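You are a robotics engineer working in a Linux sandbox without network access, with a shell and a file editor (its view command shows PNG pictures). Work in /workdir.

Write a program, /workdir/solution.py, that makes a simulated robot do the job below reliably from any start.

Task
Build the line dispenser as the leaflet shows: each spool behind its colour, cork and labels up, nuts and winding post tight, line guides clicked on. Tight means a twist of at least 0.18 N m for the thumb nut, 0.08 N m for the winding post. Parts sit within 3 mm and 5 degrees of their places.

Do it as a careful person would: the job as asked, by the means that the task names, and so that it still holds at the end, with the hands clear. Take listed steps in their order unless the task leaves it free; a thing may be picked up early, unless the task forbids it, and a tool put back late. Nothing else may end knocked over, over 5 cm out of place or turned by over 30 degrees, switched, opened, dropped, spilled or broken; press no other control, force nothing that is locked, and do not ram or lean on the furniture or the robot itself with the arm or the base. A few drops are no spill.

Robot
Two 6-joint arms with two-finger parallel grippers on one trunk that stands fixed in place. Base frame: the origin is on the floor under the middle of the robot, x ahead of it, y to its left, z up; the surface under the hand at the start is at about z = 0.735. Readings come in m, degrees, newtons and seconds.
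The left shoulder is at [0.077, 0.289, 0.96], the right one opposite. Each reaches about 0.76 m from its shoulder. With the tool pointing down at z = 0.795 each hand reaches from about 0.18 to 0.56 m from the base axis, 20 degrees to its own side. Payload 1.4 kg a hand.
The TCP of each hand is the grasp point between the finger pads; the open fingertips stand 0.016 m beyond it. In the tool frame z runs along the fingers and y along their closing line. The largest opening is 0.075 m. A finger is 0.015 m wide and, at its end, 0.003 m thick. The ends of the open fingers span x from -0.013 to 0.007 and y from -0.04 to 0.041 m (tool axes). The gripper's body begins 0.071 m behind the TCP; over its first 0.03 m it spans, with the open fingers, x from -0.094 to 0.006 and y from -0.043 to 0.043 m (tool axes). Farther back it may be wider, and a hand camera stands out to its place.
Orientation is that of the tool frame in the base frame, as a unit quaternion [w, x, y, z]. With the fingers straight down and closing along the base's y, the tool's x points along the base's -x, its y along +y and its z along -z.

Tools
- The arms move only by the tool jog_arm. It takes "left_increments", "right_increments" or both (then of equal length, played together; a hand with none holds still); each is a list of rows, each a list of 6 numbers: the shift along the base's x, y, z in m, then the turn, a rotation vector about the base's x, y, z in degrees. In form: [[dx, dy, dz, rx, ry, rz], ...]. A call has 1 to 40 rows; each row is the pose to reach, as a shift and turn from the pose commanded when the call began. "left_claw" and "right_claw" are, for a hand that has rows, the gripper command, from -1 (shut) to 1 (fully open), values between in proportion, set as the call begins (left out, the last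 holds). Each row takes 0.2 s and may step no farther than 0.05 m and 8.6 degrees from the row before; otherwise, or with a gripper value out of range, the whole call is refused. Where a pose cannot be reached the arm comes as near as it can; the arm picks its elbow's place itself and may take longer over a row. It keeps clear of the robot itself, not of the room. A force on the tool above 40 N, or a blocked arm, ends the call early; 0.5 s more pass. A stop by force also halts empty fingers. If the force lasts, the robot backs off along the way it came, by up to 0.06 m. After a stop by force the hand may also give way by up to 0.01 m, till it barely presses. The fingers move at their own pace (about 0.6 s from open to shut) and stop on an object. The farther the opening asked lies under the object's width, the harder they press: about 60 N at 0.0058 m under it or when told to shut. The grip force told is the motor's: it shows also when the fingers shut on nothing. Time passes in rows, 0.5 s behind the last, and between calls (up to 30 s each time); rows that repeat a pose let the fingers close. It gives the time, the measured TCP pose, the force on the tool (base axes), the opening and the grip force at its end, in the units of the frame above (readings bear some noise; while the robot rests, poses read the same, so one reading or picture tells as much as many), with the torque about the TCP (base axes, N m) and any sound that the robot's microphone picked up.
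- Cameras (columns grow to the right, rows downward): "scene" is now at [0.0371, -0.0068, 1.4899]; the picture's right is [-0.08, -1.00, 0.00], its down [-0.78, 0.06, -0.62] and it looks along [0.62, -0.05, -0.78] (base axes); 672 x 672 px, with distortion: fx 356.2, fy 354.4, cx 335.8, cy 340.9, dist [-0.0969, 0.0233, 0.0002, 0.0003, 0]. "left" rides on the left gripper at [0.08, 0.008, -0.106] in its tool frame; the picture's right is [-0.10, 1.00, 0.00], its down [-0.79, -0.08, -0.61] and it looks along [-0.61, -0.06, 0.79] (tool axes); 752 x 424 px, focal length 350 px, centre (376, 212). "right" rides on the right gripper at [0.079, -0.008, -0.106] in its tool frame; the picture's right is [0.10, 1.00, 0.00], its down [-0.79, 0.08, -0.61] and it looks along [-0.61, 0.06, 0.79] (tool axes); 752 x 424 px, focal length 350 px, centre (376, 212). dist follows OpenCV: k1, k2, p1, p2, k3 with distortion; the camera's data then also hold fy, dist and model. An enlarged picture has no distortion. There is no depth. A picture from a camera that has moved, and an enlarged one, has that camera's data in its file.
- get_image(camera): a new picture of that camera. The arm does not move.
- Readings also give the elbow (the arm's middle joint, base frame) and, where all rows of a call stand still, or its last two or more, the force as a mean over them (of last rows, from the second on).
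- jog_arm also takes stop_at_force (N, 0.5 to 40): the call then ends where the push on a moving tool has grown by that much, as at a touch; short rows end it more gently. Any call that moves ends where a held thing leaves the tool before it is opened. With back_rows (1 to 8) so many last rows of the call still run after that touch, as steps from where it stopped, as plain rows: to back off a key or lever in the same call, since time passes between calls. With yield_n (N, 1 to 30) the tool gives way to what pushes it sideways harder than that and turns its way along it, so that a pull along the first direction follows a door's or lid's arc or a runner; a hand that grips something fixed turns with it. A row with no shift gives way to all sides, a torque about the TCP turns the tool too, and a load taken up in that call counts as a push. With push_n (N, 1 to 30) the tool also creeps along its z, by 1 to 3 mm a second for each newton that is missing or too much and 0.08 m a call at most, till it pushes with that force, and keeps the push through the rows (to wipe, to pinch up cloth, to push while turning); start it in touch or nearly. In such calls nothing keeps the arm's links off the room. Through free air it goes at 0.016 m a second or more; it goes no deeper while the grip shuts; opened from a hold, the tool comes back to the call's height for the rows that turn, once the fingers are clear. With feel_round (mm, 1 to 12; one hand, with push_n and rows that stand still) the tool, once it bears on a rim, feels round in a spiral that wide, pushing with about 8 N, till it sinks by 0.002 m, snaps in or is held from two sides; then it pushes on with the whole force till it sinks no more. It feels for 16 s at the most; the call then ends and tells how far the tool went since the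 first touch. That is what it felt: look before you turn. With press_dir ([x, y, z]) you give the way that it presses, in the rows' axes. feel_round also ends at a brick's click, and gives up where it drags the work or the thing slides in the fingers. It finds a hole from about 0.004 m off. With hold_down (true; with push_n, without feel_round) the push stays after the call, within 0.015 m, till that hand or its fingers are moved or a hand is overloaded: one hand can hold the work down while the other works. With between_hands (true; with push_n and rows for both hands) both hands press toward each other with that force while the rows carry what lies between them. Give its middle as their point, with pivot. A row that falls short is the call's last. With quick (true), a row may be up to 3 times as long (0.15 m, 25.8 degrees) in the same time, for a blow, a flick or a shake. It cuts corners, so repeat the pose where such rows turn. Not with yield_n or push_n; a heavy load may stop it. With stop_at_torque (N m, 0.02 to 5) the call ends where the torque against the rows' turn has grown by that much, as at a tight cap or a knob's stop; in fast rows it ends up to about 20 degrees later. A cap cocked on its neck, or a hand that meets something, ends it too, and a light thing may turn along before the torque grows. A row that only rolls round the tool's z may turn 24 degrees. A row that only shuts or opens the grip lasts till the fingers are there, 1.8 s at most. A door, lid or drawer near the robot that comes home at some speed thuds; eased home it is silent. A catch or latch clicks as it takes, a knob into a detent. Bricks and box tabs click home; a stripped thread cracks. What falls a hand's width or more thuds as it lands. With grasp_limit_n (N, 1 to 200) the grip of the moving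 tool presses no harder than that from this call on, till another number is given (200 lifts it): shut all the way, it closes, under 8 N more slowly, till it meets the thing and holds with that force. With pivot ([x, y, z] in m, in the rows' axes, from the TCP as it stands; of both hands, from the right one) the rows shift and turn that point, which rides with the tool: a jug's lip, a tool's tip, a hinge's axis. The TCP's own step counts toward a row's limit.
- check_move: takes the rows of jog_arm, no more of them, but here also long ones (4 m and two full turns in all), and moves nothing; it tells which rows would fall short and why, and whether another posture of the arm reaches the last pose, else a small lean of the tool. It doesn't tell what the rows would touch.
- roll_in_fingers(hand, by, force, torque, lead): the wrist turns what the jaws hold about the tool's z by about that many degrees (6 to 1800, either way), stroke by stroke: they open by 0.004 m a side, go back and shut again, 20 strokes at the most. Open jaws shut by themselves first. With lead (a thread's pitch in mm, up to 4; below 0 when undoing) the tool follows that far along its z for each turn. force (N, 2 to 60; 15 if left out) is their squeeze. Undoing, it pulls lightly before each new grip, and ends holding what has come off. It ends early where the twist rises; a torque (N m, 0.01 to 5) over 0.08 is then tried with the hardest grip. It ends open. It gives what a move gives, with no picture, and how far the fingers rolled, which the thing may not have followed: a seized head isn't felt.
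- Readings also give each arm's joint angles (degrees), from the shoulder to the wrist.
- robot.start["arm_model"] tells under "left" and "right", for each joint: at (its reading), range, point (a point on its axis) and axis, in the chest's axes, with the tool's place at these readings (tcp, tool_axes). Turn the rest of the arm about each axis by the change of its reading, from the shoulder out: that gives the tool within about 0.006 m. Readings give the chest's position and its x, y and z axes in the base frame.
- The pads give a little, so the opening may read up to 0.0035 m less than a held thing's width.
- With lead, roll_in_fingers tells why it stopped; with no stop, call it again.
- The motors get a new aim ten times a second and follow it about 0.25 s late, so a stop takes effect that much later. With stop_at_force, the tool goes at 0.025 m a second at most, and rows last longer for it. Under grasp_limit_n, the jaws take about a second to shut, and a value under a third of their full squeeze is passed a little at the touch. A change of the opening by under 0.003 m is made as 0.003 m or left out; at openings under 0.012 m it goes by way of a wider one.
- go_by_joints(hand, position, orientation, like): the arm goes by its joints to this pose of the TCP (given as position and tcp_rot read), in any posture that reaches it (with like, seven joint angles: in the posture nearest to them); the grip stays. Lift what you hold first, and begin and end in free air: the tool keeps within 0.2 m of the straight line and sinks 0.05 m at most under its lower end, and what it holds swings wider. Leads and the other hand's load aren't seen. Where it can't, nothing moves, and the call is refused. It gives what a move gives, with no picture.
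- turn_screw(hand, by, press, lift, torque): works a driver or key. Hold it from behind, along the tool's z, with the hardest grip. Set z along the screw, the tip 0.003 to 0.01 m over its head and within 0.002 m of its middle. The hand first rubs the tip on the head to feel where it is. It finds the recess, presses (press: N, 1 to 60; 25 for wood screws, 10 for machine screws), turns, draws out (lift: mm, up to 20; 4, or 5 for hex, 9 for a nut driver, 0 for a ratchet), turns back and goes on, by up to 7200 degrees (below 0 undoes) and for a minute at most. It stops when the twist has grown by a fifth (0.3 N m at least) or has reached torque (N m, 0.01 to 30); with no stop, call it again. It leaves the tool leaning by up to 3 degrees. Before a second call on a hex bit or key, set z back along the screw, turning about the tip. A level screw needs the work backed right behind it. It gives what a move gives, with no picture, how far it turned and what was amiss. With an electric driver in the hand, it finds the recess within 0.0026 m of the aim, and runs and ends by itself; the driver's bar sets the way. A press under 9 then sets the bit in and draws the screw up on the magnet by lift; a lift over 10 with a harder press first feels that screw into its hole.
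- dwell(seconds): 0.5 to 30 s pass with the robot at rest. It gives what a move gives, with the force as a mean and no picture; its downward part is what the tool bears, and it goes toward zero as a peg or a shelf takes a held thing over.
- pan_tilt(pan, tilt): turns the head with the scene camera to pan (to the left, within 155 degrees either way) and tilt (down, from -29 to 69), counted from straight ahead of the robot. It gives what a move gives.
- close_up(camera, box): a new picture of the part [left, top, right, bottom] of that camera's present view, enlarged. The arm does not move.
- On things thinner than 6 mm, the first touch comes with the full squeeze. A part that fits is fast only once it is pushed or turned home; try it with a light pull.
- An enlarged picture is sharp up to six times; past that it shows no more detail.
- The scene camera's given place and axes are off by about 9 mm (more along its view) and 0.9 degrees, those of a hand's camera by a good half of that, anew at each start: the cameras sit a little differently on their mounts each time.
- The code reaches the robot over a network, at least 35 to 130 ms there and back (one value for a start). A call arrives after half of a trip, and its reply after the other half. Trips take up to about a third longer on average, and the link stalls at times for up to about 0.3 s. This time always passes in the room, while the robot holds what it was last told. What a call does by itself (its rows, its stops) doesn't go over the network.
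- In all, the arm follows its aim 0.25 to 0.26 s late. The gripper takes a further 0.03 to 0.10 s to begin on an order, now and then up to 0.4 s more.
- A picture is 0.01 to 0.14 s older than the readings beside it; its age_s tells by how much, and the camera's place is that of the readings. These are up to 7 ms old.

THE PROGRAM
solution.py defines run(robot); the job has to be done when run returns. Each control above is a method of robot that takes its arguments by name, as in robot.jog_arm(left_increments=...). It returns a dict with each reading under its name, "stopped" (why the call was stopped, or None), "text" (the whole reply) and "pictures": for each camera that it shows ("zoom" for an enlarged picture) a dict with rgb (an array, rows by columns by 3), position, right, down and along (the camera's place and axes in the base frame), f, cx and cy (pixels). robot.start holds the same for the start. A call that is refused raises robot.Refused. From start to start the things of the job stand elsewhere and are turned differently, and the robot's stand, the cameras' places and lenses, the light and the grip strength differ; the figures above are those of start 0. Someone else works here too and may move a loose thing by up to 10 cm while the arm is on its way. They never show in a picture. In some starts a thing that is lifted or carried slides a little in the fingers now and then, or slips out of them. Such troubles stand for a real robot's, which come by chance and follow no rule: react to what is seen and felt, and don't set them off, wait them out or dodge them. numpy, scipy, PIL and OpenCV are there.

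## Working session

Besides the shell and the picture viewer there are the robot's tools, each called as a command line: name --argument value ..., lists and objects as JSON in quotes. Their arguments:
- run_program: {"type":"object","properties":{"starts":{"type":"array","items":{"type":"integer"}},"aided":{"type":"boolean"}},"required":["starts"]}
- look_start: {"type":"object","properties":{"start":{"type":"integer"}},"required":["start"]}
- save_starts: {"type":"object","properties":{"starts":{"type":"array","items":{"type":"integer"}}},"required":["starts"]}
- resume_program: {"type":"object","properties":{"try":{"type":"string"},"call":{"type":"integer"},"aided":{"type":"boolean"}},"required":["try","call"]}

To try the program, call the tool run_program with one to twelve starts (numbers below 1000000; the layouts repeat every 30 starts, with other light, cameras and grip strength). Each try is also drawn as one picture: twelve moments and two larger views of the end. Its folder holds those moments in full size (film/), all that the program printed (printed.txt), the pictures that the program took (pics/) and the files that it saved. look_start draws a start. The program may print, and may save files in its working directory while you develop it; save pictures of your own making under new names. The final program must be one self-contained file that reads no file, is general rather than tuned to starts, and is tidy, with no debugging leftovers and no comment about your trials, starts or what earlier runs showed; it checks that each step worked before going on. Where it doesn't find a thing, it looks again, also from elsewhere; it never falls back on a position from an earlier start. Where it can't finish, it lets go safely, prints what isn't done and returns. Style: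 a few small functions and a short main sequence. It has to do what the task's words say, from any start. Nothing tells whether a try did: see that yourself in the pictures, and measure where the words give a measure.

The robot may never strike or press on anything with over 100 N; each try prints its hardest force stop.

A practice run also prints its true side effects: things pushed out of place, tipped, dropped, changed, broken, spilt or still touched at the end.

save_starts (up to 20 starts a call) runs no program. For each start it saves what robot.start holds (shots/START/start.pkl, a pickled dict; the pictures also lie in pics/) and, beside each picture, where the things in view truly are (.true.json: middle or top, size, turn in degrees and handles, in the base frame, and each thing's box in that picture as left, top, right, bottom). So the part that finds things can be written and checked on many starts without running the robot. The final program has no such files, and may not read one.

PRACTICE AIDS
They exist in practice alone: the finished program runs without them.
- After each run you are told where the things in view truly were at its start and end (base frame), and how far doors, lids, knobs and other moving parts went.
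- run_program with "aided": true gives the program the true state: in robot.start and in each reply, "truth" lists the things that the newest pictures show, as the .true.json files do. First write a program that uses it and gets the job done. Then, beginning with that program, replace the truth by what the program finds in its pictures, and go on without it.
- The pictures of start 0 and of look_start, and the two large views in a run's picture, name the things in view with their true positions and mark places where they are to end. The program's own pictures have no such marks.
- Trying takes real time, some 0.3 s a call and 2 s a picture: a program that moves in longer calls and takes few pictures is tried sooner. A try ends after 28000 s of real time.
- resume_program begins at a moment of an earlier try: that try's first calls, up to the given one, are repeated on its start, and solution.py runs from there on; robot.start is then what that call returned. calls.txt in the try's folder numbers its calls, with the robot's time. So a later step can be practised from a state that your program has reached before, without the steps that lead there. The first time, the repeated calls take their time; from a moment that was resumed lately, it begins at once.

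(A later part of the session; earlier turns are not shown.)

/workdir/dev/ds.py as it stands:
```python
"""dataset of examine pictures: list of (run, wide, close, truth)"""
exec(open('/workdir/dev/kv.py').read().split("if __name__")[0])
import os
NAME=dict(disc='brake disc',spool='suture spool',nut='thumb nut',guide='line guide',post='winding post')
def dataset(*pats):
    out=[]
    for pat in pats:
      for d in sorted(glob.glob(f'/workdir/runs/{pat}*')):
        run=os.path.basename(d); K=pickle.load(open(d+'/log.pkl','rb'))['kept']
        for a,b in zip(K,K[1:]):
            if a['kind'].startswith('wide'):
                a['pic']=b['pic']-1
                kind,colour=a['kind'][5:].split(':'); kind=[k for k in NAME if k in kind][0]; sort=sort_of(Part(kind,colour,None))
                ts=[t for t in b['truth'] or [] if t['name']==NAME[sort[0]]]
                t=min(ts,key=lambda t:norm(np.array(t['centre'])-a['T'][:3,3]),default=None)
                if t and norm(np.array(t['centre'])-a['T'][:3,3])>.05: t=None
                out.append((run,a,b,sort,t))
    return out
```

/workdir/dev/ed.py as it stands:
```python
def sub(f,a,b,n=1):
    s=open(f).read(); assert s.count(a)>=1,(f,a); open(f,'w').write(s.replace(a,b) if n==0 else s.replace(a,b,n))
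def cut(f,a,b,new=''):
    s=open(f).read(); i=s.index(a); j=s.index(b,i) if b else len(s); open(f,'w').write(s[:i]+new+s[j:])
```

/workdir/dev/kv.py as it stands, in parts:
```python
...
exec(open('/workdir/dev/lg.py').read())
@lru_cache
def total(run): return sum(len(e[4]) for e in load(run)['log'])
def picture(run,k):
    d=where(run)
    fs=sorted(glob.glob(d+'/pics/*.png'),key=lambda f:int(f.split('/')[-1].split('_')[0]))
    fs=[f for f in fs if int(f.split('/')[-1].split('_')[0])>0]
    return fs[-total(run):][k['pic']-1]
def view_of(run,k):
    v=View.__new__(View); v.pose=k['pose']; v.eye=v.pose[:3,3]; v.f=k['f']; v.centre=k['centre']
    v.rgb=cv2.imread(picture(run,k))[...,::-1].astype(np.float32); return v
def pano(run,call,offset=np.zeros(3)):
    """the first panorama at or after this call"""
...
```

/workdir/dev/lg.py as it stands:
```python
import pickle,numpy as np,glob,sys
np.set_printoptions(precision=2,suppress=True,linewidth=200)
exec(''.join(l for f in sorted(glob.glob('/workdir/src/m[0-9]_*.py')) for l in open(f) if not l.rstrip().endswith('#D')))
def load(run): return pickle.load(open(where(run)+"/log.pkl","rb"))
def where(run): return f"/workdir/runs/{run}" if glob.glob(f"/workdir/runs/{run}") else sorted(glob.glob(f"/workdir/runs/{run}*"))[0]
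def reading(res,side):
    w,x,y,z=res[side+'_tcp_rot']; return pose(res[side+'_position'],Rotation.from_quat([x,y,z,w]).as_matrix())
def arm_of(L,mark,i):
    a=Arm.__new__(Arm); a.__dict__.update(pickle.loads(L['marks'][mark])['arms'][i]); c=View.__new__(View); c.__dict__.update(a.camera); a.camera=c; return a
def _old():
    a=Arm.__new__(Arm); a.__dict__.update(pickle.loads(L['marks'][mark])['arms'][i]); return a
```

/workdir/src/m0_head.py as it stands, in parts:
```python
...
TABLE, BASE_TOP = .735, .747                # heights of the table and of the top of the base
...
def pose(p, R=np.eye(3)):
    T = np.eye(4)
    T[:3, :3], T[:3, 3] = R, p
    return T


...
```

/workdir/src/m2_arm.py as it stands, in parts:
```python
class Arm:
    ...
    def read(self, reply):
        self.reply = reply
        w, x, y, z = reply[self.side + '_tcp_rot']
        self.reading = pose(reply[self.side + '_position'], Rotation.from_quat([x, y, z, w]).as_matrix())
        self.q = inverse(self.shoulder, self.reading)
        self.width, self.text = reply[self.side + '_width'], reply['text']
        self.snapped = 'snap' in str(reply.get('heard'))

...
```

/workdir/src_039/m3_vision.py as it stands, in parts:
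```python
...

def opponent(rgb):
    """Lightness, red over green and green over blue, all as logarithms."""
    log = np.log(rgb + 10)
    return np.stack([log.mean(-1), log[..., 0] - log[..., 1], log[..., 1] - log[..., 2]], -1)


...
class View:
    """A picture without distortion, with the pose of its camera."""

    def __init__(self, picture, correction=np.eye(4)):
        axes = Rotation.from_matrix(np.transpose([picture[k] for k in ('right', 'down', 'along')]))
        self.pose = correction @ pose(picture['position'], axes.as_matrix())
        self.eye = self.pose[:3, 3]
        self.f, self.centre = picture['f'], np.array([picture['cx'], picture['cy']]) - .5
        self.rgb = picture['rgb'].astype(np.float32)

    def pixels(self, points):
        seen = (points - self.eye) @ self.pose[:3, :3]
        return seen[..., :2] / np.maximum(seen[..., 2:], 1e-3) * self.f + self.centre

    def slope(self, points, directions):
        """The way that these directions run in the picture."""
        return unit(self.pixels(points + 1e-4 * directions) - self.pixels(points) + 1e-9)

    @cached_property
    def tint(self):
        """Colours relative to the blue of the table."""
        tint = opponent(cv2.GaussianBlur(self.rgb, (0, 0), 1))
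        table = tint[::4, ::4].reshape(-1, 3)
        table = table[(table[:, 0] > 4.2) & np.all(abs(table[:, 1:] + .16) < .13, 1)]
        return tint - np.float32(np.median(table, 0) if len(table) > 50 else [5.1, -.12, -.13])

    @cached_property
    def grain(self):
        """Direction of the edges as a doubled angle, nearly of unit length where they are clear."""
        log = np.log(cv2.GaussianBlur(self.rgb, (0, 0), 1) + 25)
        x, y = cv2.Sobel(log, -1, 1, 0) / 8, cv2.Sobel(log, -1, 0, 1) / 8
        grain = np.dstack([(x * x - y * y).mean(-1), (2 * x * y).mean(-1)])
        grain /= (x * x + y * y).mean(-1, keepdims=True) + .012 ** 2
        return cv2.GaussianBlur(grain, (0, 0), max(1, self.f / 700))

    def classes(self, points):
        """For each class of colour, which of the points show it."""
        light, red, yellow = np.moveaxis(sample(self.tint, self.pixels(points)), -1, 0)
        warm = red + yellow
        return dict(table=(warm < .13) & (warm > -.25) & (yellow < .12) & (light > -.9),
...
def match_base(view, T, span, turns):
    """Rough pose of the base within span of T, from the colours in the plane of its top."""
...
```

```bash
cd /workdir/src; grep -n "View(" *.py | cut -c1-170; grep -n "classes\|\.tint" m5_plan.py m6_skills.py | cut -c1-170; cat m6_skills.py
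```

```text
m2_arm.py:15:        self.camera = View(robot.start['pictures'][side], inv(self.reading))      # in the tool frame
m2_arm.py:78:        return View(picture, self.hand @ self.camera_error @ inv(self.reading))
m4_survey.py:25:    return View(dict(left, rgb=rgb), correction)
m6_skills.py:146:    leads = scene.parts[count:] + scene.patches(view, sort, view.classes(FIELD + .01 * UP)[LOOKS[sort][0]]) + faint

# ---------------------------------------------------------------- seeing with the hands

STANDING = .003, .003, .005, .02, .02, .1        # how far the rough pose of a loose part may be off
HEIGHTS = np.arange(-.006, .007, .003)           # how much higher than expected it is sought in an enlarged view


def fingertip(view, shade, hand, side, opening):
    """The pixel of one dark fingertip, or None where it does not stand out."""
    xs, ys = np.arange(.034, -.022, -.0002), side * (opening / 2 + np.arange(-.014, .024, .0002))
    pixels = view.pixels(apply(hand, grid(xs, ys, [.016]))).reshape(len(xs), -1, 2)
    dark = cv2.morphologyEx(np.uint8(sample(shade, pixels) < .66), cv2.MORPH_OPEN, np.ones((5, 5)))
    patches = cv2.connectedComponents(dark)[1]
    if not patches.any():
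        return None
    finger = patches == np.bincount(patches[patches > 0]).argmax()
    end = finger.any(1).argmax()
    if not 0 < end < len(xs) - 20 or not 0 < finger[end + 4].sum() <= 28:
        return None
    return pixels[end, round(np.flatnonzero(finger[end + 4]).mean())]


def find_camera_error(arm):
    """How the camera truly sits on the hand, from where it sees the fingertips at three openings."""
    shots, tips, pixels = [], [], []
    for opening in (.075, .05, .025):
        arm.play([arm.aim], opening)
        view = arm.look()
        grey = cv2.GaussianBlur(view.rgb.mean(-1), (0, 0), .7)
        shots.append((grey / np.median(grey[:140]), arm.width))
    behind = np.maximum(np.max([grey for grey, _ in shots], 0), .8)
    for grey, opening in shots:
        for side in (-1, 1):
            pixel = fingertip(view, grey / behind, arm.hand, side, opening)
            if pixel is not None:
                tips.append([.0065, side * (opening / 2 + .0015), .014])
                pixels.append(pixel)
    if len(tips) < 5:
        return None
    camera = inv(arm.hand) @ view.pose

    def error(x):
        return camera @ pose(x[:3] / 1e3, rot(x[3:])) @ inv(camera)

    def misses(x):
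        return view.pixels(apply(arm.hand @ inv(error(x)), tips)) - pixels

    x = least_squares(lambda x: np.r_[misses(x).ravel() / .4, x / [5, 5, 7, .6, .8, .8]], np.zeros(6),
                      loss='soft_l1').x
    note('cal', arm.side, x, abs(misses(x)).max(1))  #D
    return error(x) @ arm.camera_error if np.sort(abs(misses(x)).max(1))[4] < 1 else None


def find_base(arm, guess, span=0):
    """The base as the hand's camera sees it. With span, it is first sought that far round the guess."""
    view = arm.look()
    if span:
        guess = match_base(view, guess, span, range(-8, 9, 4))[1]
    T, support = fit(view, 'base', guess, [.02, .02, .003, arm.lean_doubt, arm.lean_doubt, .1], (24, 16, 8, 4, 3))
    keep(view, 'base', guess, T, support)  #D
    if support < 25 or T[2, 2] < .98:
        raise Miss('the base is not where it was')
    T = arm.level(T, BASE_TOP, lean=True)
    arm.lean_doubt = max(.004, arm.lean_doubt * min(1, 40 / support))
    note('base', support, T[:2, 3] * 1e3, heading(T[:3, 0]), 'lean', arm.lean[:2], 'sag', arm.sag * 1e3)  #D
    return T


def find_part(view, part, span, heights, doubt, turns=range(-18, 19, 6)):
    """The exact pose of a part that is within span of its pose, at about one of these heights over it."""
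    matches = sorted((match_part(view, part.kind, raised(part.pose, height), span, turns) for height in heights),
                     key=lambda match: -match[0])
    reaches = [int(reach * (view.f / 350) ** .7) for reach in (4, 3, 2)]
    T, support = max((fit(view, part.kind, T, doubt, reaches) for _, T in matches[:3]),
                     key=lambda fitted: match_part(view, part.kind, fitted[0], 0)[0])
    score = matches[0][0]  #D
    note(part.kind, 'score', score, support, 'moved', (T[:3, 3] - part.pose[:3, 3]) * 1e3, rvec(T[:3, :3] @ part.pose[:3, :3].T))  #D
    keep(view, part.kind, part.pose, T, support)  #D
    if matches[0][0] < .33 or support < 35:
        raise Miss(f'the {part.kind} is not where it was')
    return T


def find_standing(arm, part, T, span):
    """A loose part as the hand's camera sees it, sought within span of T."""
    view = arm.look(None if span else apply(inv(arm.hand) @ T, UP * KINDS[part.kind].height / 2))
    seen = find_part(view, part._replace(pose=T), span or .01, (0, -.008, .008) if span else HEIGHTS, STANDING)
    if span and likeness(view, part._replace(pose=seen), 1, lenient=part.kind != 'spool') < .4:
        raise Miss(f'the {part.kind} has the wrong colour')
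    seen = arm.level(seen, T[2, 3])
    return pose(seen[:3, 3], T[:3, :3]) if part.kind in FALLS and not span else seen


def find_held(arm):
    """Measures the pose of the carried part in the tool frame anew, since it may have slid."""
    part = arm.load._replace(pose=arm.hand @ arm.held)
    if part.kind == 'guide':                # as dark as the fingers, it does not show between them
        return
    view = arm.look(apply(arm.held, UP * KINDS[part.kind].height / 2))
    seen = find_part(view, part, .008, HEIGHTS, [.004, .004, .005, .06, .06, .02])
    if part.kind in ('disc', 'spool') and not shows_top(view, part.kind, seen):
        raise Miss(f'the {part.kind} is upside down')
    note('held', (inv(arm.hand) @ seen)[:3, 3] * 1e3, 'w', arm.width, truth(arm, part.kind, seen))  #D
    arm.held = inv(arm.hand) @ seen


def look_at(arm, T, height, short, turn=0):
    """Holds the open hand that high over T and that far short of it, with T in view ahead of the fingers.

    turn: by how much the camera is to look across the line from the shoulder, where T is near enough for that.
    """
    yaw = arm.azimuth(T) + turn * np.clip((.6 - arm.radius(T)) / .15, 0, 1)
    way = rot(UP * yaw)[:, 0]
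    place = pose(T[:3, 3] + UP * height - way * short)
    place = pose(rot(UP * arm.azimuth(place))[:, 0] * (np.clip(arm.radius(place), .22, .42) - arm.radius(place))) @ place
    place[0, 3] = max(place[0, 3], TRUNK + .11)
    tilt = np.degrees(np.arctan2((T - place)[:3, 3] @ way + .08, height + .106)) - 29
    arm.travel(pose(place[:3, 3], facing(yaw, np.clip(tilt, -20, 35))), opening=.075)


def examine(arm, scene, lead):
    """Looks from close by whether a part of this sort is at this place, and how it lies."""
    look_at(arm, lead.pose, .115, .02, np.random.uniform(-20, 20) * scene.whim)
    wide, close = arm.look(), arm.look(apply(inv(arm.hand) @ lead.pose, UP * .01))
    keep(wide, 'wide ' + lead.kind + ':' + lead.colour, lead.pose, lead.pose, 0)  #D
    keep(close, 'close ' + lead.kind + ':' + lead.colour, lead.pose, lead.pose, 0)  #D
    part = how_it_lies(wide, close, sort_of(lead), pose(lead.pose[:3, 3]))
    note('EXAMINED', part and part.kind, truth(arm, lead.kind, lead.pose))  #D
    mounted = [other for other in scene.fixtures() if sort_of(other) == sort_of(lead)]
    new = part and not among(part, mounted + scene.memory.examined) \
        and not any(covers(close, part, other) for other in mounted)
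    if new:
        T = resting(scene.base, part.pose[:3, 3], heading(part.pose[:3, 0]))
        scene.memory.examined.append(part._replace(pose=T))
    if not new or not same(part, lead):
        scene.memory.false.append(lead)
    return np.zeros(3)


def search(arm, scene, home, place):
    """Looks round a place with the hand's camera for a part that the survey does not show."""
    scene.memory.false.clear()
    look_at(arm, place, .2, .12)
    view, sort, count = arm.look(), sort_of(home), len(scene.parts)
    faint = scene.add(view, [sort])[1]
    leads = scene.parts[count:] + scene.patches(view, sort, view.classes(FIELD + .01 * UP)[LOOKS[sort][0]]) + faint
    for lead in leads[:5]:
        examine(arm, scene, lead)
        if sort in map(sort_of, scene.memory.examined):
            return np.zeros(3)
    scene.memory.false.clear()              # where a close look fails, the survey may be right after all
    scene.memory.trust(sort)
    raise Miss(f'no {home.kind} is to be seen')


def get_ready(arm, scene):
    """Learns how the camera sits and how the arm leans. Returns how far off the survey was."""
    for y in (.27, .2, .36):
        arm.go(pose([.27, y * np.sign(arm.shoulder[1]), .87], facing(0, -18)))
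        error = find_camera_error(arm)
        if error is not None:
            arm.camera_error = error
            break
    look_at(arm, scene.base, .17, .1)
    with suppress(Miss):
        return find_base(arm, find_base(arm, scene.base, .06))[:3, 3] - scene.base[:3, 3]
    return np.zeros(3)


# ---------------------------------------------------------------- handling

def hover(arm, goal, T, locate, within):
    """Settles the hand at goal(T), with T measured anew by locate until the two agree. Returns T."""
    for attempt in range(8):
        arm.settle(goal(T))
        try:
            T = locate(T, 0)
        except Miss:
            T = locate(T, .03)
        off = arm.hand[:3, 3] - goal(T)[:3, 3], rvec(arm.hand[:3, :3] @ goal(T)[:3, :3].T)
        note('  off', off[0] * 1e3, off[1])  #D
        if max(norm(off[0][:2]) / within, abs(off[0][2]) / .005, norm(off[1]) / 2) < 1 + attempt / 5:
            return T
    raise Miss('the hand does not come to rest in its place')


def first_sight(arm, hand, locate, opening):
    """Looks at a thing from well above the pose hand, and from farther back if need be."""
    T = hand
    for _ in range(2):
        T = pose(hand[:3, 3], arm.nearest(T)[:3, :3])
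        T = T @ pose(UP * min(-.09, (CRUISE - T[2, 3]) / T[2, 2]))
    arm.travel(T, opening=opening)
    try:
        return locate()
    except Miss:
        arm.go(pose(rot(UP * arm.azimuth(T)) @ [-.03, .02, .02]) @ arm.hand)
        return locate()


def seize(arm, part, grip, locate):
    """Closes the hand round a thing whose pose locate measures. Returns that pose."""
    kind = KINDS[part.kind]
    T = first_sight(arm, part.pose @ grip, lambda: locate(part.pose, .035), opening_for(part.kind))
    arm.travel(T @ grip, max(CRUISE - .025, (T @ grip)[2, 3] + kind.height - kind.hold + .02))
    T = hover(arm, lambda T: raised(T @ grip, kind.height - kind.hold + .015), T, locate, .0025)
    for attempt in range(4):
        off = (arm.hand - T @ grip)[:3, 3]
        note('  creep', off * 1e3)  #D
        if attempt > 1 and off[2] > .006:
            raise Miss(f'something is in the way beside the {part.kind}')
        if abs(off[2]) > .0015 or norm(off) > .003:
            arm.creep(T @ grip)
    arm.shut(kind.squeeze)
    note('shut', arm.width, (inv(T @ grip) @ arm.hand)[:3, 3] * 1e3)  #D
    if not .5 * kind.width < arm.width < kind.width + .003:
        raise Miss(f'the {part.kind} is not between the fingers')
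    if part.kind == 'guide' and abs(arm.width - girth(part.kind, grip)) > .0025:
        raise Miss('the guide stands crosswise')
    return T


def pick_up(arm, part, grip):
    """Lifts a loose part. Returns how far it stood from where it was expected."""
    T = seize(arm, part, grip, lambda T, span: find_standing(arm, part, T, span))
    arm.load, arm.held = part._replace(pose=T), inv(arm.hand) @ T
    if part.kind not in ROUND:              # the pads turn it square
        arm.held = pose(arm.held[:3, 3], inv(grip)[:3, :3])
    arm.held[1, 3] = 0
    arm.glide(UP * .03)
    return T[:3, 3] - part.pose[:3, 3]


def carry(arm, scene, T):
    """Brings the carried part to T, no higher than it takes to pass over what stands on the way."""
    shape = np.vstack([gripper(arm.width), apply(arm.held, hull(arm.load.kind))])
    things = [part for part in scene.fixtures() + scene.parts if norm((part.pose - arm.load.pose)[:2, 3]) > .03]
    way = [arm.corrected(P) for P in [arm.reading] + arm.route(arm.reading, arm.joints(T @ inv(arm.held)), .03)]
    way = [pose([max(0, TRUNK - apply(P, shape)[:, 0].min()), 0, 0]) @ P for P in way]
    lifts = maximum_filter1d([headroom(apply(P, shape), things) for P in way], 3)
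    lifts[[0, -1]] = np.maximum(lifts[[0, -1]], 0)
    arm.go(*(raised(P, lift) for P, lift in zip(way, lifts)))


def put_down(arm, scene, T):
    """Stands the carried part on the table at T, feeling for the table."""
    kind = arm.load.kind
    carry(arm, scene, raised(T, .025))
    arm.settle(raised(T @ inv(arm.held), .018))
    for _ in range(9):
        before = arm.hand[2, 3]
        arm.shift(-.006 * UP)
        if before - arm.hand[2, 3] < .002:
            break
    note('down', (arm.hand @ arm.held)[:3, 3] * 1e3, truth(arm, kind, arm.hand @ arm.held, True))  #D
    arm.let_go(.02, KINDS[kind].height + .02)


def shift_part(arm, scene, part, grip, target):
    off = pick_up(arm, part, grip)
    put_down(arm, scene, pose(off) @ target)
    return off


def turn_up(arm, scene, part, grip, target):
    """Turns a fallen part upright; one that was overturned, only as far as onto its rim."""
    off, kind = shift_part(arm, scene, part, grip, target), fallen(sort_of(part)[0], 90)
    if FALLS[part.kind].tip > 110:
        foot = pose(off) @ target @ lie(part.kind)
        middle = apply(foot, UP * FALLS[kind].middle)
        scene.memory.examined.append(Part(kind, part.colour, resting(scene.base, middle, heading(foot[:3, 2]))))
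    scene.memory.suspect.append(part)
    return off


def push_on(arm, base, spiral):
    """Lowers the lined-up part onto its pin, feeling for the hole if need be. Returns whether it went on."""
    def height():
        return (inv(base) @ arm.hand @ arm.held)[2, 3]

    def press(force, farther=0):
        arm.press(raised(start, arm.hand[2, 3] - start[2, 3] - farther), force)
        note('  press', force, 'h', height() * 1e3, 'xy', (arm.hand - start)[:2, 3] * 1e3)  #D

    def goes_home(hardest):
        if height() > kind.pin - .004 and not arm.snapped:
            return False
        if clicks:
            for force in range(8, hardest + 1, 4):
                if not arm.snapped:
                    press(force)
            return arm.snapped
        for _ in range(3):
            if height() > kind.rest + .002:
                press(1, height() - kind.rest)
        return height() < kind.rest + .02

    start, kind, clicks = arm.hand, KINDS[arm.load.kind], arm.load.kind == 'guide'
    t0 = arm.reply['time']  #D
    arm.shift(UP * (kind.pin - .004 - height()), .003)
    press(3)
    if goes_home(16):
        return True
    arm.feel_in(18 if clicks else 4, spiral)
    note('  felt h', height() * 1e3, (arm.hand - start)[:3, 3] * 1e3, round(arm.reply['time'] - t0), arm.snapped)  #D
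    start = arm.hand
    return goes_home(24)


def mount(arm, scene, part, grip, home):
    """Takes a loose part, puts it on its pin and sees that it sits there."""
    kind = KINDS[part.kind]
    off = pick_up(arm, part, grip)
    over_pin = raised(home.pose, kind.pin - kind.seat + .006)
    carry(arm, scene, raised(scene.base @ over_pin, .015))
    base = find_base(arm, scene.base, .035)
    find_held(arm)
    for spiral in (4, 6, 8):
        base = hover(arm, lambda T: T @ over_pin @ inv(arm.held), base, lambda T, span: find_base(arm, T, span), .001)
        note('lined', truth(arm, part.kind, arm.hand @ arm.held, False, inv(base) @ arm.hand @ arm.held))  #D
        if push_on(arm, base, spiral):
            break
        arm.glide(UP * max(.01, (base @ over_pin - arm.hand @ arm.held)[2, 3] + .01))
        arm.aim_anew()
        with suppress(Miss):
            find_held(arm)
    else:
        raise Miss(f'the {part.kind} does not go onto its pin')
    arm.let_go(.009, CRUISE - arm.hand[2, 3])
    confirm(arm, scene, home, base)
    return off


def confirm(arm, scene, home, base):
    """Counts a part as mounted if it is seen in its place."""
    rest = KINDS[home.kind].rest
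    if abs(height_on_pin(arm, home, base, rest) - rest) > .004:
        raise Miss(f'the {home.kind} does not sit in its place')
    scene.memory.mounted.append(home)


def inspect(arm, scene, home):
    """After a mounting that went wrong: looks whether the part is on its pin all the same."""
    T = scene.base @ home.pose
    arm.travel(upright(T[:3, 3], arm.azimuth(T)) @ grip_on(home.kind), CRUISE + .02)
    base = find_base(arm, scene.base, .035)
    with suppress(Miss):
        confirm(arm, scene, home, base)
    return base[:3, 3] - scene.base[:3, 3]


def height_on_pin(arm, home, base, expected):
    """How high over the base a part is seen on its pin. If it doesn't show, the hand looks from elsewhere."""
    T, start = raised(home.pose, expected - home.pose[2, 3]), arm.hand
    for aside in ((0, 0, 0), (-.03, 0, .02), (0, .03, .02), (0, -.03, .02)):
        arm.go(pose(rot(UP * arm.azimuth(start)) @ aside) @ start, opening=.075)
        try:
            base = find_base(arm, base, .015)
            view = arm.look(apply(inv(arm.hand) @ base @ T, UP * KINDS[home.kind].height / 2))
            seen = find_part(view, home._replace(pose=base @ T), .001, np.arange(-.008, .012, .001),
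                             [.0005, .0005, .004, .02, .02, .05], turns=(0,))
        except Miss:
            continue
        note('sits', (inv(base) @ seen - home.pose)[:3, 3] * 1e3, truth(arm, home.kind, base @ T, False, inv(base) @ seen))  #D
        return (inv(base) @ seen)[2, 3]
    raise Miss(f'the {home.kind} is not on its pin')


def tighten(arm, scene, home):
    """Screws a nut or the post down, stroke by stroke, until two strokes running meet its seat."""
    kind, base, stops = KINDS[home.kind], scene.base, 0
    azimuth = arm.azimuth(base @ home.pose)

    def over(base, yaw, height=0):
        return upright(apply(base, home.pose[:3, 3]) + UP * (height + .001), azimuth + yaw) @ grip_on(home.kind)

    arm.travel(over(base, 0), CRUISE + .02, opening=kind.width + .035)
    base = find_base(arm, base, .035)
    off = base[:3, 3] - scene.base[:3, 3]
    arm.go(over(base, 100, .04))
    for stroke in range(24):
        for attempt in range(4):
            arm.settle(over(base, 100))
            if attempt == 0 and stroke % 4 == 0:
                base = find_base(arm, base, .015)
            if norm((arm.hand - over(base, 100))[:3, 3]) < .003:
                break
        arm.shut(kind.squeeze)
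        if arm.width < .5 * kind.width:
            raise Miss(f'the {home.kind} is not between the fingers')
        q6 = arm.q[5]  #D
        stops = stops + 1 if arm.roll(200, 10, sink=.002, stop_at_torque=TIGHT[home.kind]) else 0
        note('stroke', stroke, attempt, 'w', arm.width, 'rolled', arm.q[5] - q6, 'stops', stops, (arm.hand - over(base, 100))[:3, 3] * 1e3)  #D
        arm.let_go(.035, .015 if stops < 2 else CRUISE + .02 - arm.hand[2, 3])
        if stops == 2:
            break
        arm.roll(wrap(heading(-arm.aim[:3, 0]) - azimuth) - 100, 22)
    arm.go(over(base, 0, .06))
    if stops < 2 or height_on_pin(arm, home, base, kind.seat) > kind.seat + .0045:
        raise Miss(f'the {home.kind} is not tight')
    return off


def haul(arm, scene, handle, grip, way):
    """Draws the base over the table by one of its spindles."""
    at = inv(scene.base) @ handle.pose
    T = seize(arm, handle, grip, lambda T, span: find_base(arm, T @ inv(at), span) @ at)
    start, length = arm.reading, norm(way)
    for _ in range(int(length / .01) + 12):
        done, strain = (arm.reading - start)[:3, 3] @ unit(way), inverse(arm.shoulder, arm.aim) - arm.q
        note('  haul', done * 1e3, (arm.reading - start)[:3, 3] * 1e3, inverse(arm.shoulder, arm.aim) - arm.q, arm.width)  #D
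        if done > length + .006 or abs(strain).max() > 25:
            break
        ahead = pose(unit(way) * (done + .02)) @ start
        ahead[:3, :3] = rot(UP * (arm.azimuth(ahead) - arm.azimuth(start))) @ start[:3, :3]
        arm.play(arm.route(arm.aim, inverse(arm.shoulder, ahead) + strain, .02))
    arm.let_go(.02, .06)
    return T[:3, 3] - handle.pose[:3, 3]


def rake(arm, scene, part, tilt, roll, pull):
    """Draws a part along with the tip of the shut fingers on its top."""
    def tip_on(T):
        return rake_on(arm, part._replace(pose=T), tilt, roll)

    def locate(T, span):
        return find_standing(arm, part, T, span)

    arm.travel(pose(unit(pull) * .03) @ tip_on(part.pose), opening=.004)
    T = hover(arm, lambda T: raised(tip_on(T), .02), locate(part.pose, .035), locate, .004)
    arm.glide((tip_on(T) - arm.hand)[:3, 3] - .002 * UP)
    arm.glide(-.002 * UP, -5 * UP)
    start = arm.hand
    while (arm.hand - start)[:3, 3] @ unit(pull) < norm(pull) and start[2, 3] - arm.hand[2, 3] < .005:
        before = arm.hand
        arm.glide(unit(pull) * .02, unit(pull) * 2.5 - 5 * UP)
        note('  rake', (arm.hand - start)[:3, 3] * 1e3, truth(arm, part.kind, arm.hand, True))  #D
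        if norm((arm.hand - before)[:3, 3]) < .004:
            break
    arm.glide(UP * .06)
    return T[:3, 3] - part.pose[:3, 3]


def back_out(arm, scene):
    """After a miss: takes back what is still carried, and gets the open hand clear."""
    with suppress(Miss):
        if arm.load and arm.width > .4 * KINDS[arm.load.kind].width:
            arm.glide(UP * .01)
            arm.aim_anew()
            put_down(arm, scene, arm.load.pose)
    arm.let_go(.02, max(.01, CRUISE - arm.hand[2, 3]))
```

```bash
cd /workdir; cp -r src src_041; cat > dev/e.py <<'E'
exec(open('/workdir/dev/ed.py').read())
sub('m3_vision.py','''def opponent(rgb):''','''BLUE = np.float32([5.1, -.12, -.13])        # the colour of the table in a middling light


def opponent(rgb):''')
sub('m3_vision.py','''    """A picture without distortion, with the pose of its camera."""

    def __init__(self, picture, correction=np.eye(4)):''','''    """A picture without distortion, with the pose of its camera and the colour that the table usually has in it."""

    def __init__(self, picture, correction=np.eye(4), usual=BLUE):''')
sub('m3_vision.py','''        self.rgb = picture['rgb'].astype(np.float32)
''','''        self.rgb, self.usual = picture['rgb'].astype(np.float32), usual
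''')
cut('m3_vision.py','''    @cached_property
    def tint(self):''','''    @cached_property
    def grain(self):''','''    @cached_property
    def blue(self):
        """The colour of the table: the bluest that is widespread among those near the usual one."""
        colours = opponent(cv2.GaussianBlur(self.rgb, (0, 0), 1)[::4, ::4]).reshape(-1, 3)
        colours = colours[(colours[:, 0] > 4.2) & np.all(abs(colours - self.usual + .04)[:, 1:] < .13, 1)]
        warm = colours[:, 1:].sum(1)
        return np.median(colours[warm < np.percentile(warm, 10) + .14], 0) if len(warm) > 50 else self.usual

    @cached_property
    def tint(self):
        """Colours relative to that of the table."""
        return opponent(cv2.GaussianBlur(self.rgb, (0, 0), 1)) - self.blue

''')
sub('m2_arm.py','''inv(self.reading))

    def play''','''inv(self.reading), self.camera.blue)

    def play''')
E
cd src; python ../dev/e.py; sed -n 1,50p m3_vision.py | grep -n "blue\|BLUE\|usual"; cat ../dev/ed.py
cd ../dev; sed -i 's/v.centre=k\[.centre.\]$/v.centre=k["centre"]; v.usual=usual_of(run,k)/' kv.py; grep -n "usual" kv.py; grep -n "^def keep" ../src/dbg.py
```

```text
4:BLUE = np.float32([5.1, -.12, -.13])        # the colour of the table in a middling light
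8:    """Lightness, red over green and green over blue, all as logarithms."""
20:    """A picture without distortion, with the pose of its camera and the colour that the table usually has in it."""
22:    def __init__(self, picture, correction=np.eye(4), usual=BLUE):
27:        self.rgb, self.usual = picture['rgb'].astype(np.float32), usual
38:    def blue(self):
39:        """The colour of the table: the bluest that is widespread among those near the usual one."""
41:        colours = colours[(colours[:, 0] > 4.2) & np.all(abs(colours - self.usual + .04)[:, 1:] < .13, 1)]
43:        return np.median(colours[warm < np.percentile(warm, 10) + .14], 0) if len(warm) > 50 else self.usual
48:        return opponent(cv2.GaussianBlur(self.rgb, (0, 0), 1)) - self.blue
def sub(f,a,b,n=1):
    s=open(f).read(); assert s.count(a)>=1,(f,a); open(f,'w').write(s.replace(a,b) if n==0 else s.replace(a,b,n))
def cut(f,a,b,new=''):
    s=open(f).read(); i=s.index(a); j=s.index(b,i) if b else len(s); open(f,'w').write(s[:i]+new+s[j:])
11:    v=View.__new__(View); v.pose=k['pose']; v.eye=v.pose[:3,3]; v.f=k['f']; v.centre=k["centre"]; v.usual=usual_of(run,k)
9:def keep(view,kind,guess,T,n): _KEPT.append(dict(pic=_R[0].pics,call=_R[0].n,pose=view.pose,f=view.f,centre=view.centre,kind=kind,guess=guess,T=T,n=n,truth=_R[0].truth))
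```

```bash
cd /workdir/dev; python - <<'E'
s=open('kv.py').read()
s=s.replace("def view_of(run,k):",'''@lru_cache
def sides(run): return [e[2].get('camera') for e in load(run)['log'] for _ in e[4]]
@lru_cache
def blue_of(run,side):
    import json
    d=where(run); j=json.load(open(d+f'/pics/000_{side}.json')); j['rgb']=cv2.imread(d+f'/pics/000_{side}.png')[...,::-1]; return View(j).blue
def usual_of(run,k):
    s=sides(run)[k['pic']-1]; return blue_of(run,s) if s in('left','right') else BLUE
def view_of(run,k):''')
open('kv.py','w').write(s)
E
cat > c2.py <<'E'
exec(open('/workdir/dev/ds.py').read())
from multiprocessing import Pool
def old(v):
    t=opponent(cv2.GaussianBlur(v.rgb,(0,0),1))[::4,::4].reshape(-1,3); t=t[(t[:,0]>4.2)&np.all(abs(t[:,1:]+.16)<.13,1)]
    return np.median(t,0) if len(t)>50 else BLUE
def one(d):
    run=os.path.basename(d); L=load(run); v,tr=pano(run,1)
    s,B=match_base(v,pose([.48,0,BASE_TOP]),.36,range(0,360,4))
    out=f'{run[4:]} scene {v.blue[1:]} d {v.blue-old(v)} {s:.4f}'
    for side in 'left','right':
        K=[k for k in L['kept'] if sides(run)[k['pic']-1]==side]; K=K[::len(K)//14+1]
        if not K: continue
        V=[view_of(run,k) for k in K]; n=np.array([v.blue[1:].sum() for v in V]); o=np.array([old(v)[1:].sum() for v in V])
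        out+=f' | {side[0]} ref {V[0].usual[1:].sum():.2f} new {np.percentile(n,[0,50,100])} old {np.percentile(o,[0,50,100])}'
    return out
with Pool(2) as p:
    for r in p.map(one,sorted(glob.glob('/workdir/runs/04*')+glob.glob('/workdir/runs/037_start4*')+glob.glob('/workdir/runs/039_start302*'))): print(r)
E
OMP_NUM_THREADS=1 python c2.py 2>&1 | cut -c1-220
```

```text
start4 scene [-0.12 -0.13] d [ 0. -0. -0.] 0.0229 | l ref -0.17 new [-0.24 -0.18 -0.16] old [-0.24 -0.17 -0.16] | r ref -0.26 new [-0.29 -0.2  -0.18] old [-0.29 -0.2  -0.18]
start302 scene [-0.19 -0.19] d [ 0.01 -0.   -0.  ] 0.0212 | l ref -0.39 new [-0.42 -0.39 -0.38] old [-0.42 -0.38 -0.37] | r ref -0.34 new [-0.39 -0.35 -0.34] old [-0.37 -0.33 -0.11]
start318 scene [-0.13 -0.19] d [ 0.01 -0.   -0.  ] 0.0229 | l ref -0.31 new [-0.33 -0.3  -0.29] old [-0.33 -0.3  -0.29] | r ref -0.32 new [-0.34 -0.32 -0.3 ] old [-0.34 -0.32 -0.3 ]
start320 scene [-0.08 -0.1 ] d [ 0. -0. -0.] 0.0209 | l ref -0.14 new [-0.14 -0.11 -0.1 ] old [-0.15 -0.13 -0.12] | r ref -0.25 new [-0.26 -0.25 -0.23] old [-0.26 -0.25 -0.23]
start322 scene [-0.12 -0.13] d [ 0. -0. -0.] 0.0229 | l ref -0.22 new [-0.25 -0.22 -0.21] old [-0.25 -0.22 -0.21] | r ref -0.25 new [-0.28 -0.25 -0.12] old [-0.28 -0.25 -0.25]
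start325 scene [-0.13 -0.14] d [ 0. -0. -0.] 0.0221 | l ref -0.22 new [-0.22 -0.22 -0.21] old [-0.22 -0.22 -0.21] | r ref -0.30 new [-0.33 -0.31 -0.3 ] old [-0.32 -0.31 -0.18]
start326 scene [-0.11 -0.15] d [ 0. -0. -0.] 0.0222 | l ref -0.27 new [-0.3  -0.27 -0.24] old [-0.3  -0.27 -0.24] | r ref -0.19 new [-0.22 -0.2  -0.15] old [-0.22 -0.2  -0.15]
start327 scene [-0.13 -0.12] d [ 0. -0. -0.] 0.0261 | l ref -0.30 new [-0.33 -0.31 -0.29] old [-0.32 -0.3  -0.29] | r ref -0.26 new [-0.29 -0.26 -0.25] old [-0.29 -0.26 -0.25]
start329 scene [-0.09 -0.1 ] d [ 0. -0. -0.] 0.0210 | l ref -0.27 new [-0.28 -0.25 -0.24] old [-0.27 -0.24 -0.24] | r ref -0.26 new [-0.28 -0.25 -0.23] old [-0.27 -0.25 -0.23]
start334 scene [-0.1 -0.1] d [-0. -0. -0.] 0.0227 | l ref -0.34 new [-0.37 -0.34 -0.27] old [-0.37 -0.29 -0.27] | r ref -0.13 new [-0.17 -0.14 -0.11] old [-0.17 -0.14 -0.11]
start336 scene [-0.15 -0.19] d [ 0.01 -0.   -0.  ] 0.0221 | l ref -0.35 new [-0.4  -0.36 -0.35] old [-0.4  -0.36 -0.35] | r ref -0.31 new [-0.34 -0.32 -0.29] old [-0.34 -0.32 -0.29]
start343 scene [-0.07 -0.11] d [-0.01 -0.   -0.  ] 0.0194 | l ref -0.18 new [-0.28 -0.23 -0.19] old [-0.28 -0.23 -0.19] | r ref -0.20 new [-0.22 -0.17 -0.09] old [-0.22 -0.18 -0.13]
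start358 scene [-0.13 -0.14] d [ 0. -0. -0.] 0.0207 | l ref -0.32 new [-0.34 -0.31 -0.31] old [-0.34 -0.31 -0.31] | r ref -0.20 new [-0.23 -0.21 -0.19] old [-0.23 -0.21 -0.19]
start361 scene [-0.15 -0.19] d [ 0. -0. -0.] 0.0234 | l ref -0.33 new [-0.36 -0.33 -0.32] old [-0.36 -0.33 -0.32] | r ref -0.33 new [-0.35 -0.34 -0.31] old [-0.34 -0.34 -0.15]
start362 scene [-0.24 -0.24] d [ 0.07 -0.11 -0.08] 0.0217
start363 scene [-0.16 -0.15] d [ 0. -0. -0.] 0.0216 | l ref -0.31 new [-0.33 -0.32 -0.3 ] old [-0.33 -0.32 -0.3 ] | r ref -0.28 new [-0.29 -0.28 -0.26] old [-0.29 -0.28 -0.26]
start365 scene [-0.09 -0.14] d [ 0. -0. -0.] 0.0224 | l ref -0.22 new [-0.23 -0.22 -0.2 ] old [-0.23 -0.22 -0.2 ] | r ref -0.26 new [-0.28 -0.26 -0.25] old [-0.28 -0.26 -0.25]
start369 scene [-0.15 -0.11] d [ 0. -0. -0.] 0.0217 | l ref -0.32 new [-0.37 -0.32 -0.31] old [-0.37 -0.32 -0.31] | r ref -0.24 new [-0.28 -0.25 -0.2 ] old [-0.28 -0.25 -0.2 ]
start370 scene [-0.1  -0.14] d [ 0. -0. -0.] 0.0207 | l ref -0.21 new [-0.25 -0.23 -0.2 ] old [-0.25 -0.23 -0.2 ] | r ref -0.28 new [-0.31 -0.29 -0.25] old [-0.31 -0.29 -0.18]
start371 scene [-0.11 -0.1 ] d [ 0. -0. -0.] 0.0208 | l ref -0.24 new [-0.3  -0.25 -0.24] old [-0.3  -0.25 -0.24] | r ref -0.21 new [-0.25 -0.2  -0.19] old [-0.25 -0.2  -0.19]
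start375 scene [-0.12 -0.16] d [ 0. -0. -0.] 0.0220 | l ref -0.26 new [-0.29 -0.26 -0.25] old [-0.29 -0.26 -0.25] | r ref -0.23 new [-0.25 -0.24 -0.23] old [-0.25 -0.24 -0.23]
start376 scene [-0.18 -0.17] d [ 0.01 -0.01 -0.  ] 0.0186 | l ref -0.29 new [-0.34 -0.31 -0.25] old [-0.34 -0.31 -0.24] | r ref -0.29 new [-0.3  -0.29 -0.27] old [-0.3  -0.29 -0.26]
start378 scene [-0.14 -0.14] d [ 0. -0. -0.] 0.0237 | l ref -0.28 new [-0.33 -0.29 -0.28] old [-0.33 -0.28 -0.27] | r ref -0.27 new [-0.3  -0.27 -0.26] old [-0.3  -0.27 -0.26]
start380 scene [-0.22 -0.22] d [-0.01 -0.02 -0.01] 0.0202 | l ref -0.29 new [-0.31 -0.29 -0.28] old [-0.31 -0.29 -0.28] | r ref -0.39 new [-0.42 -0.4  -0.35] old [-0.41 -0.33 -0.14]
```

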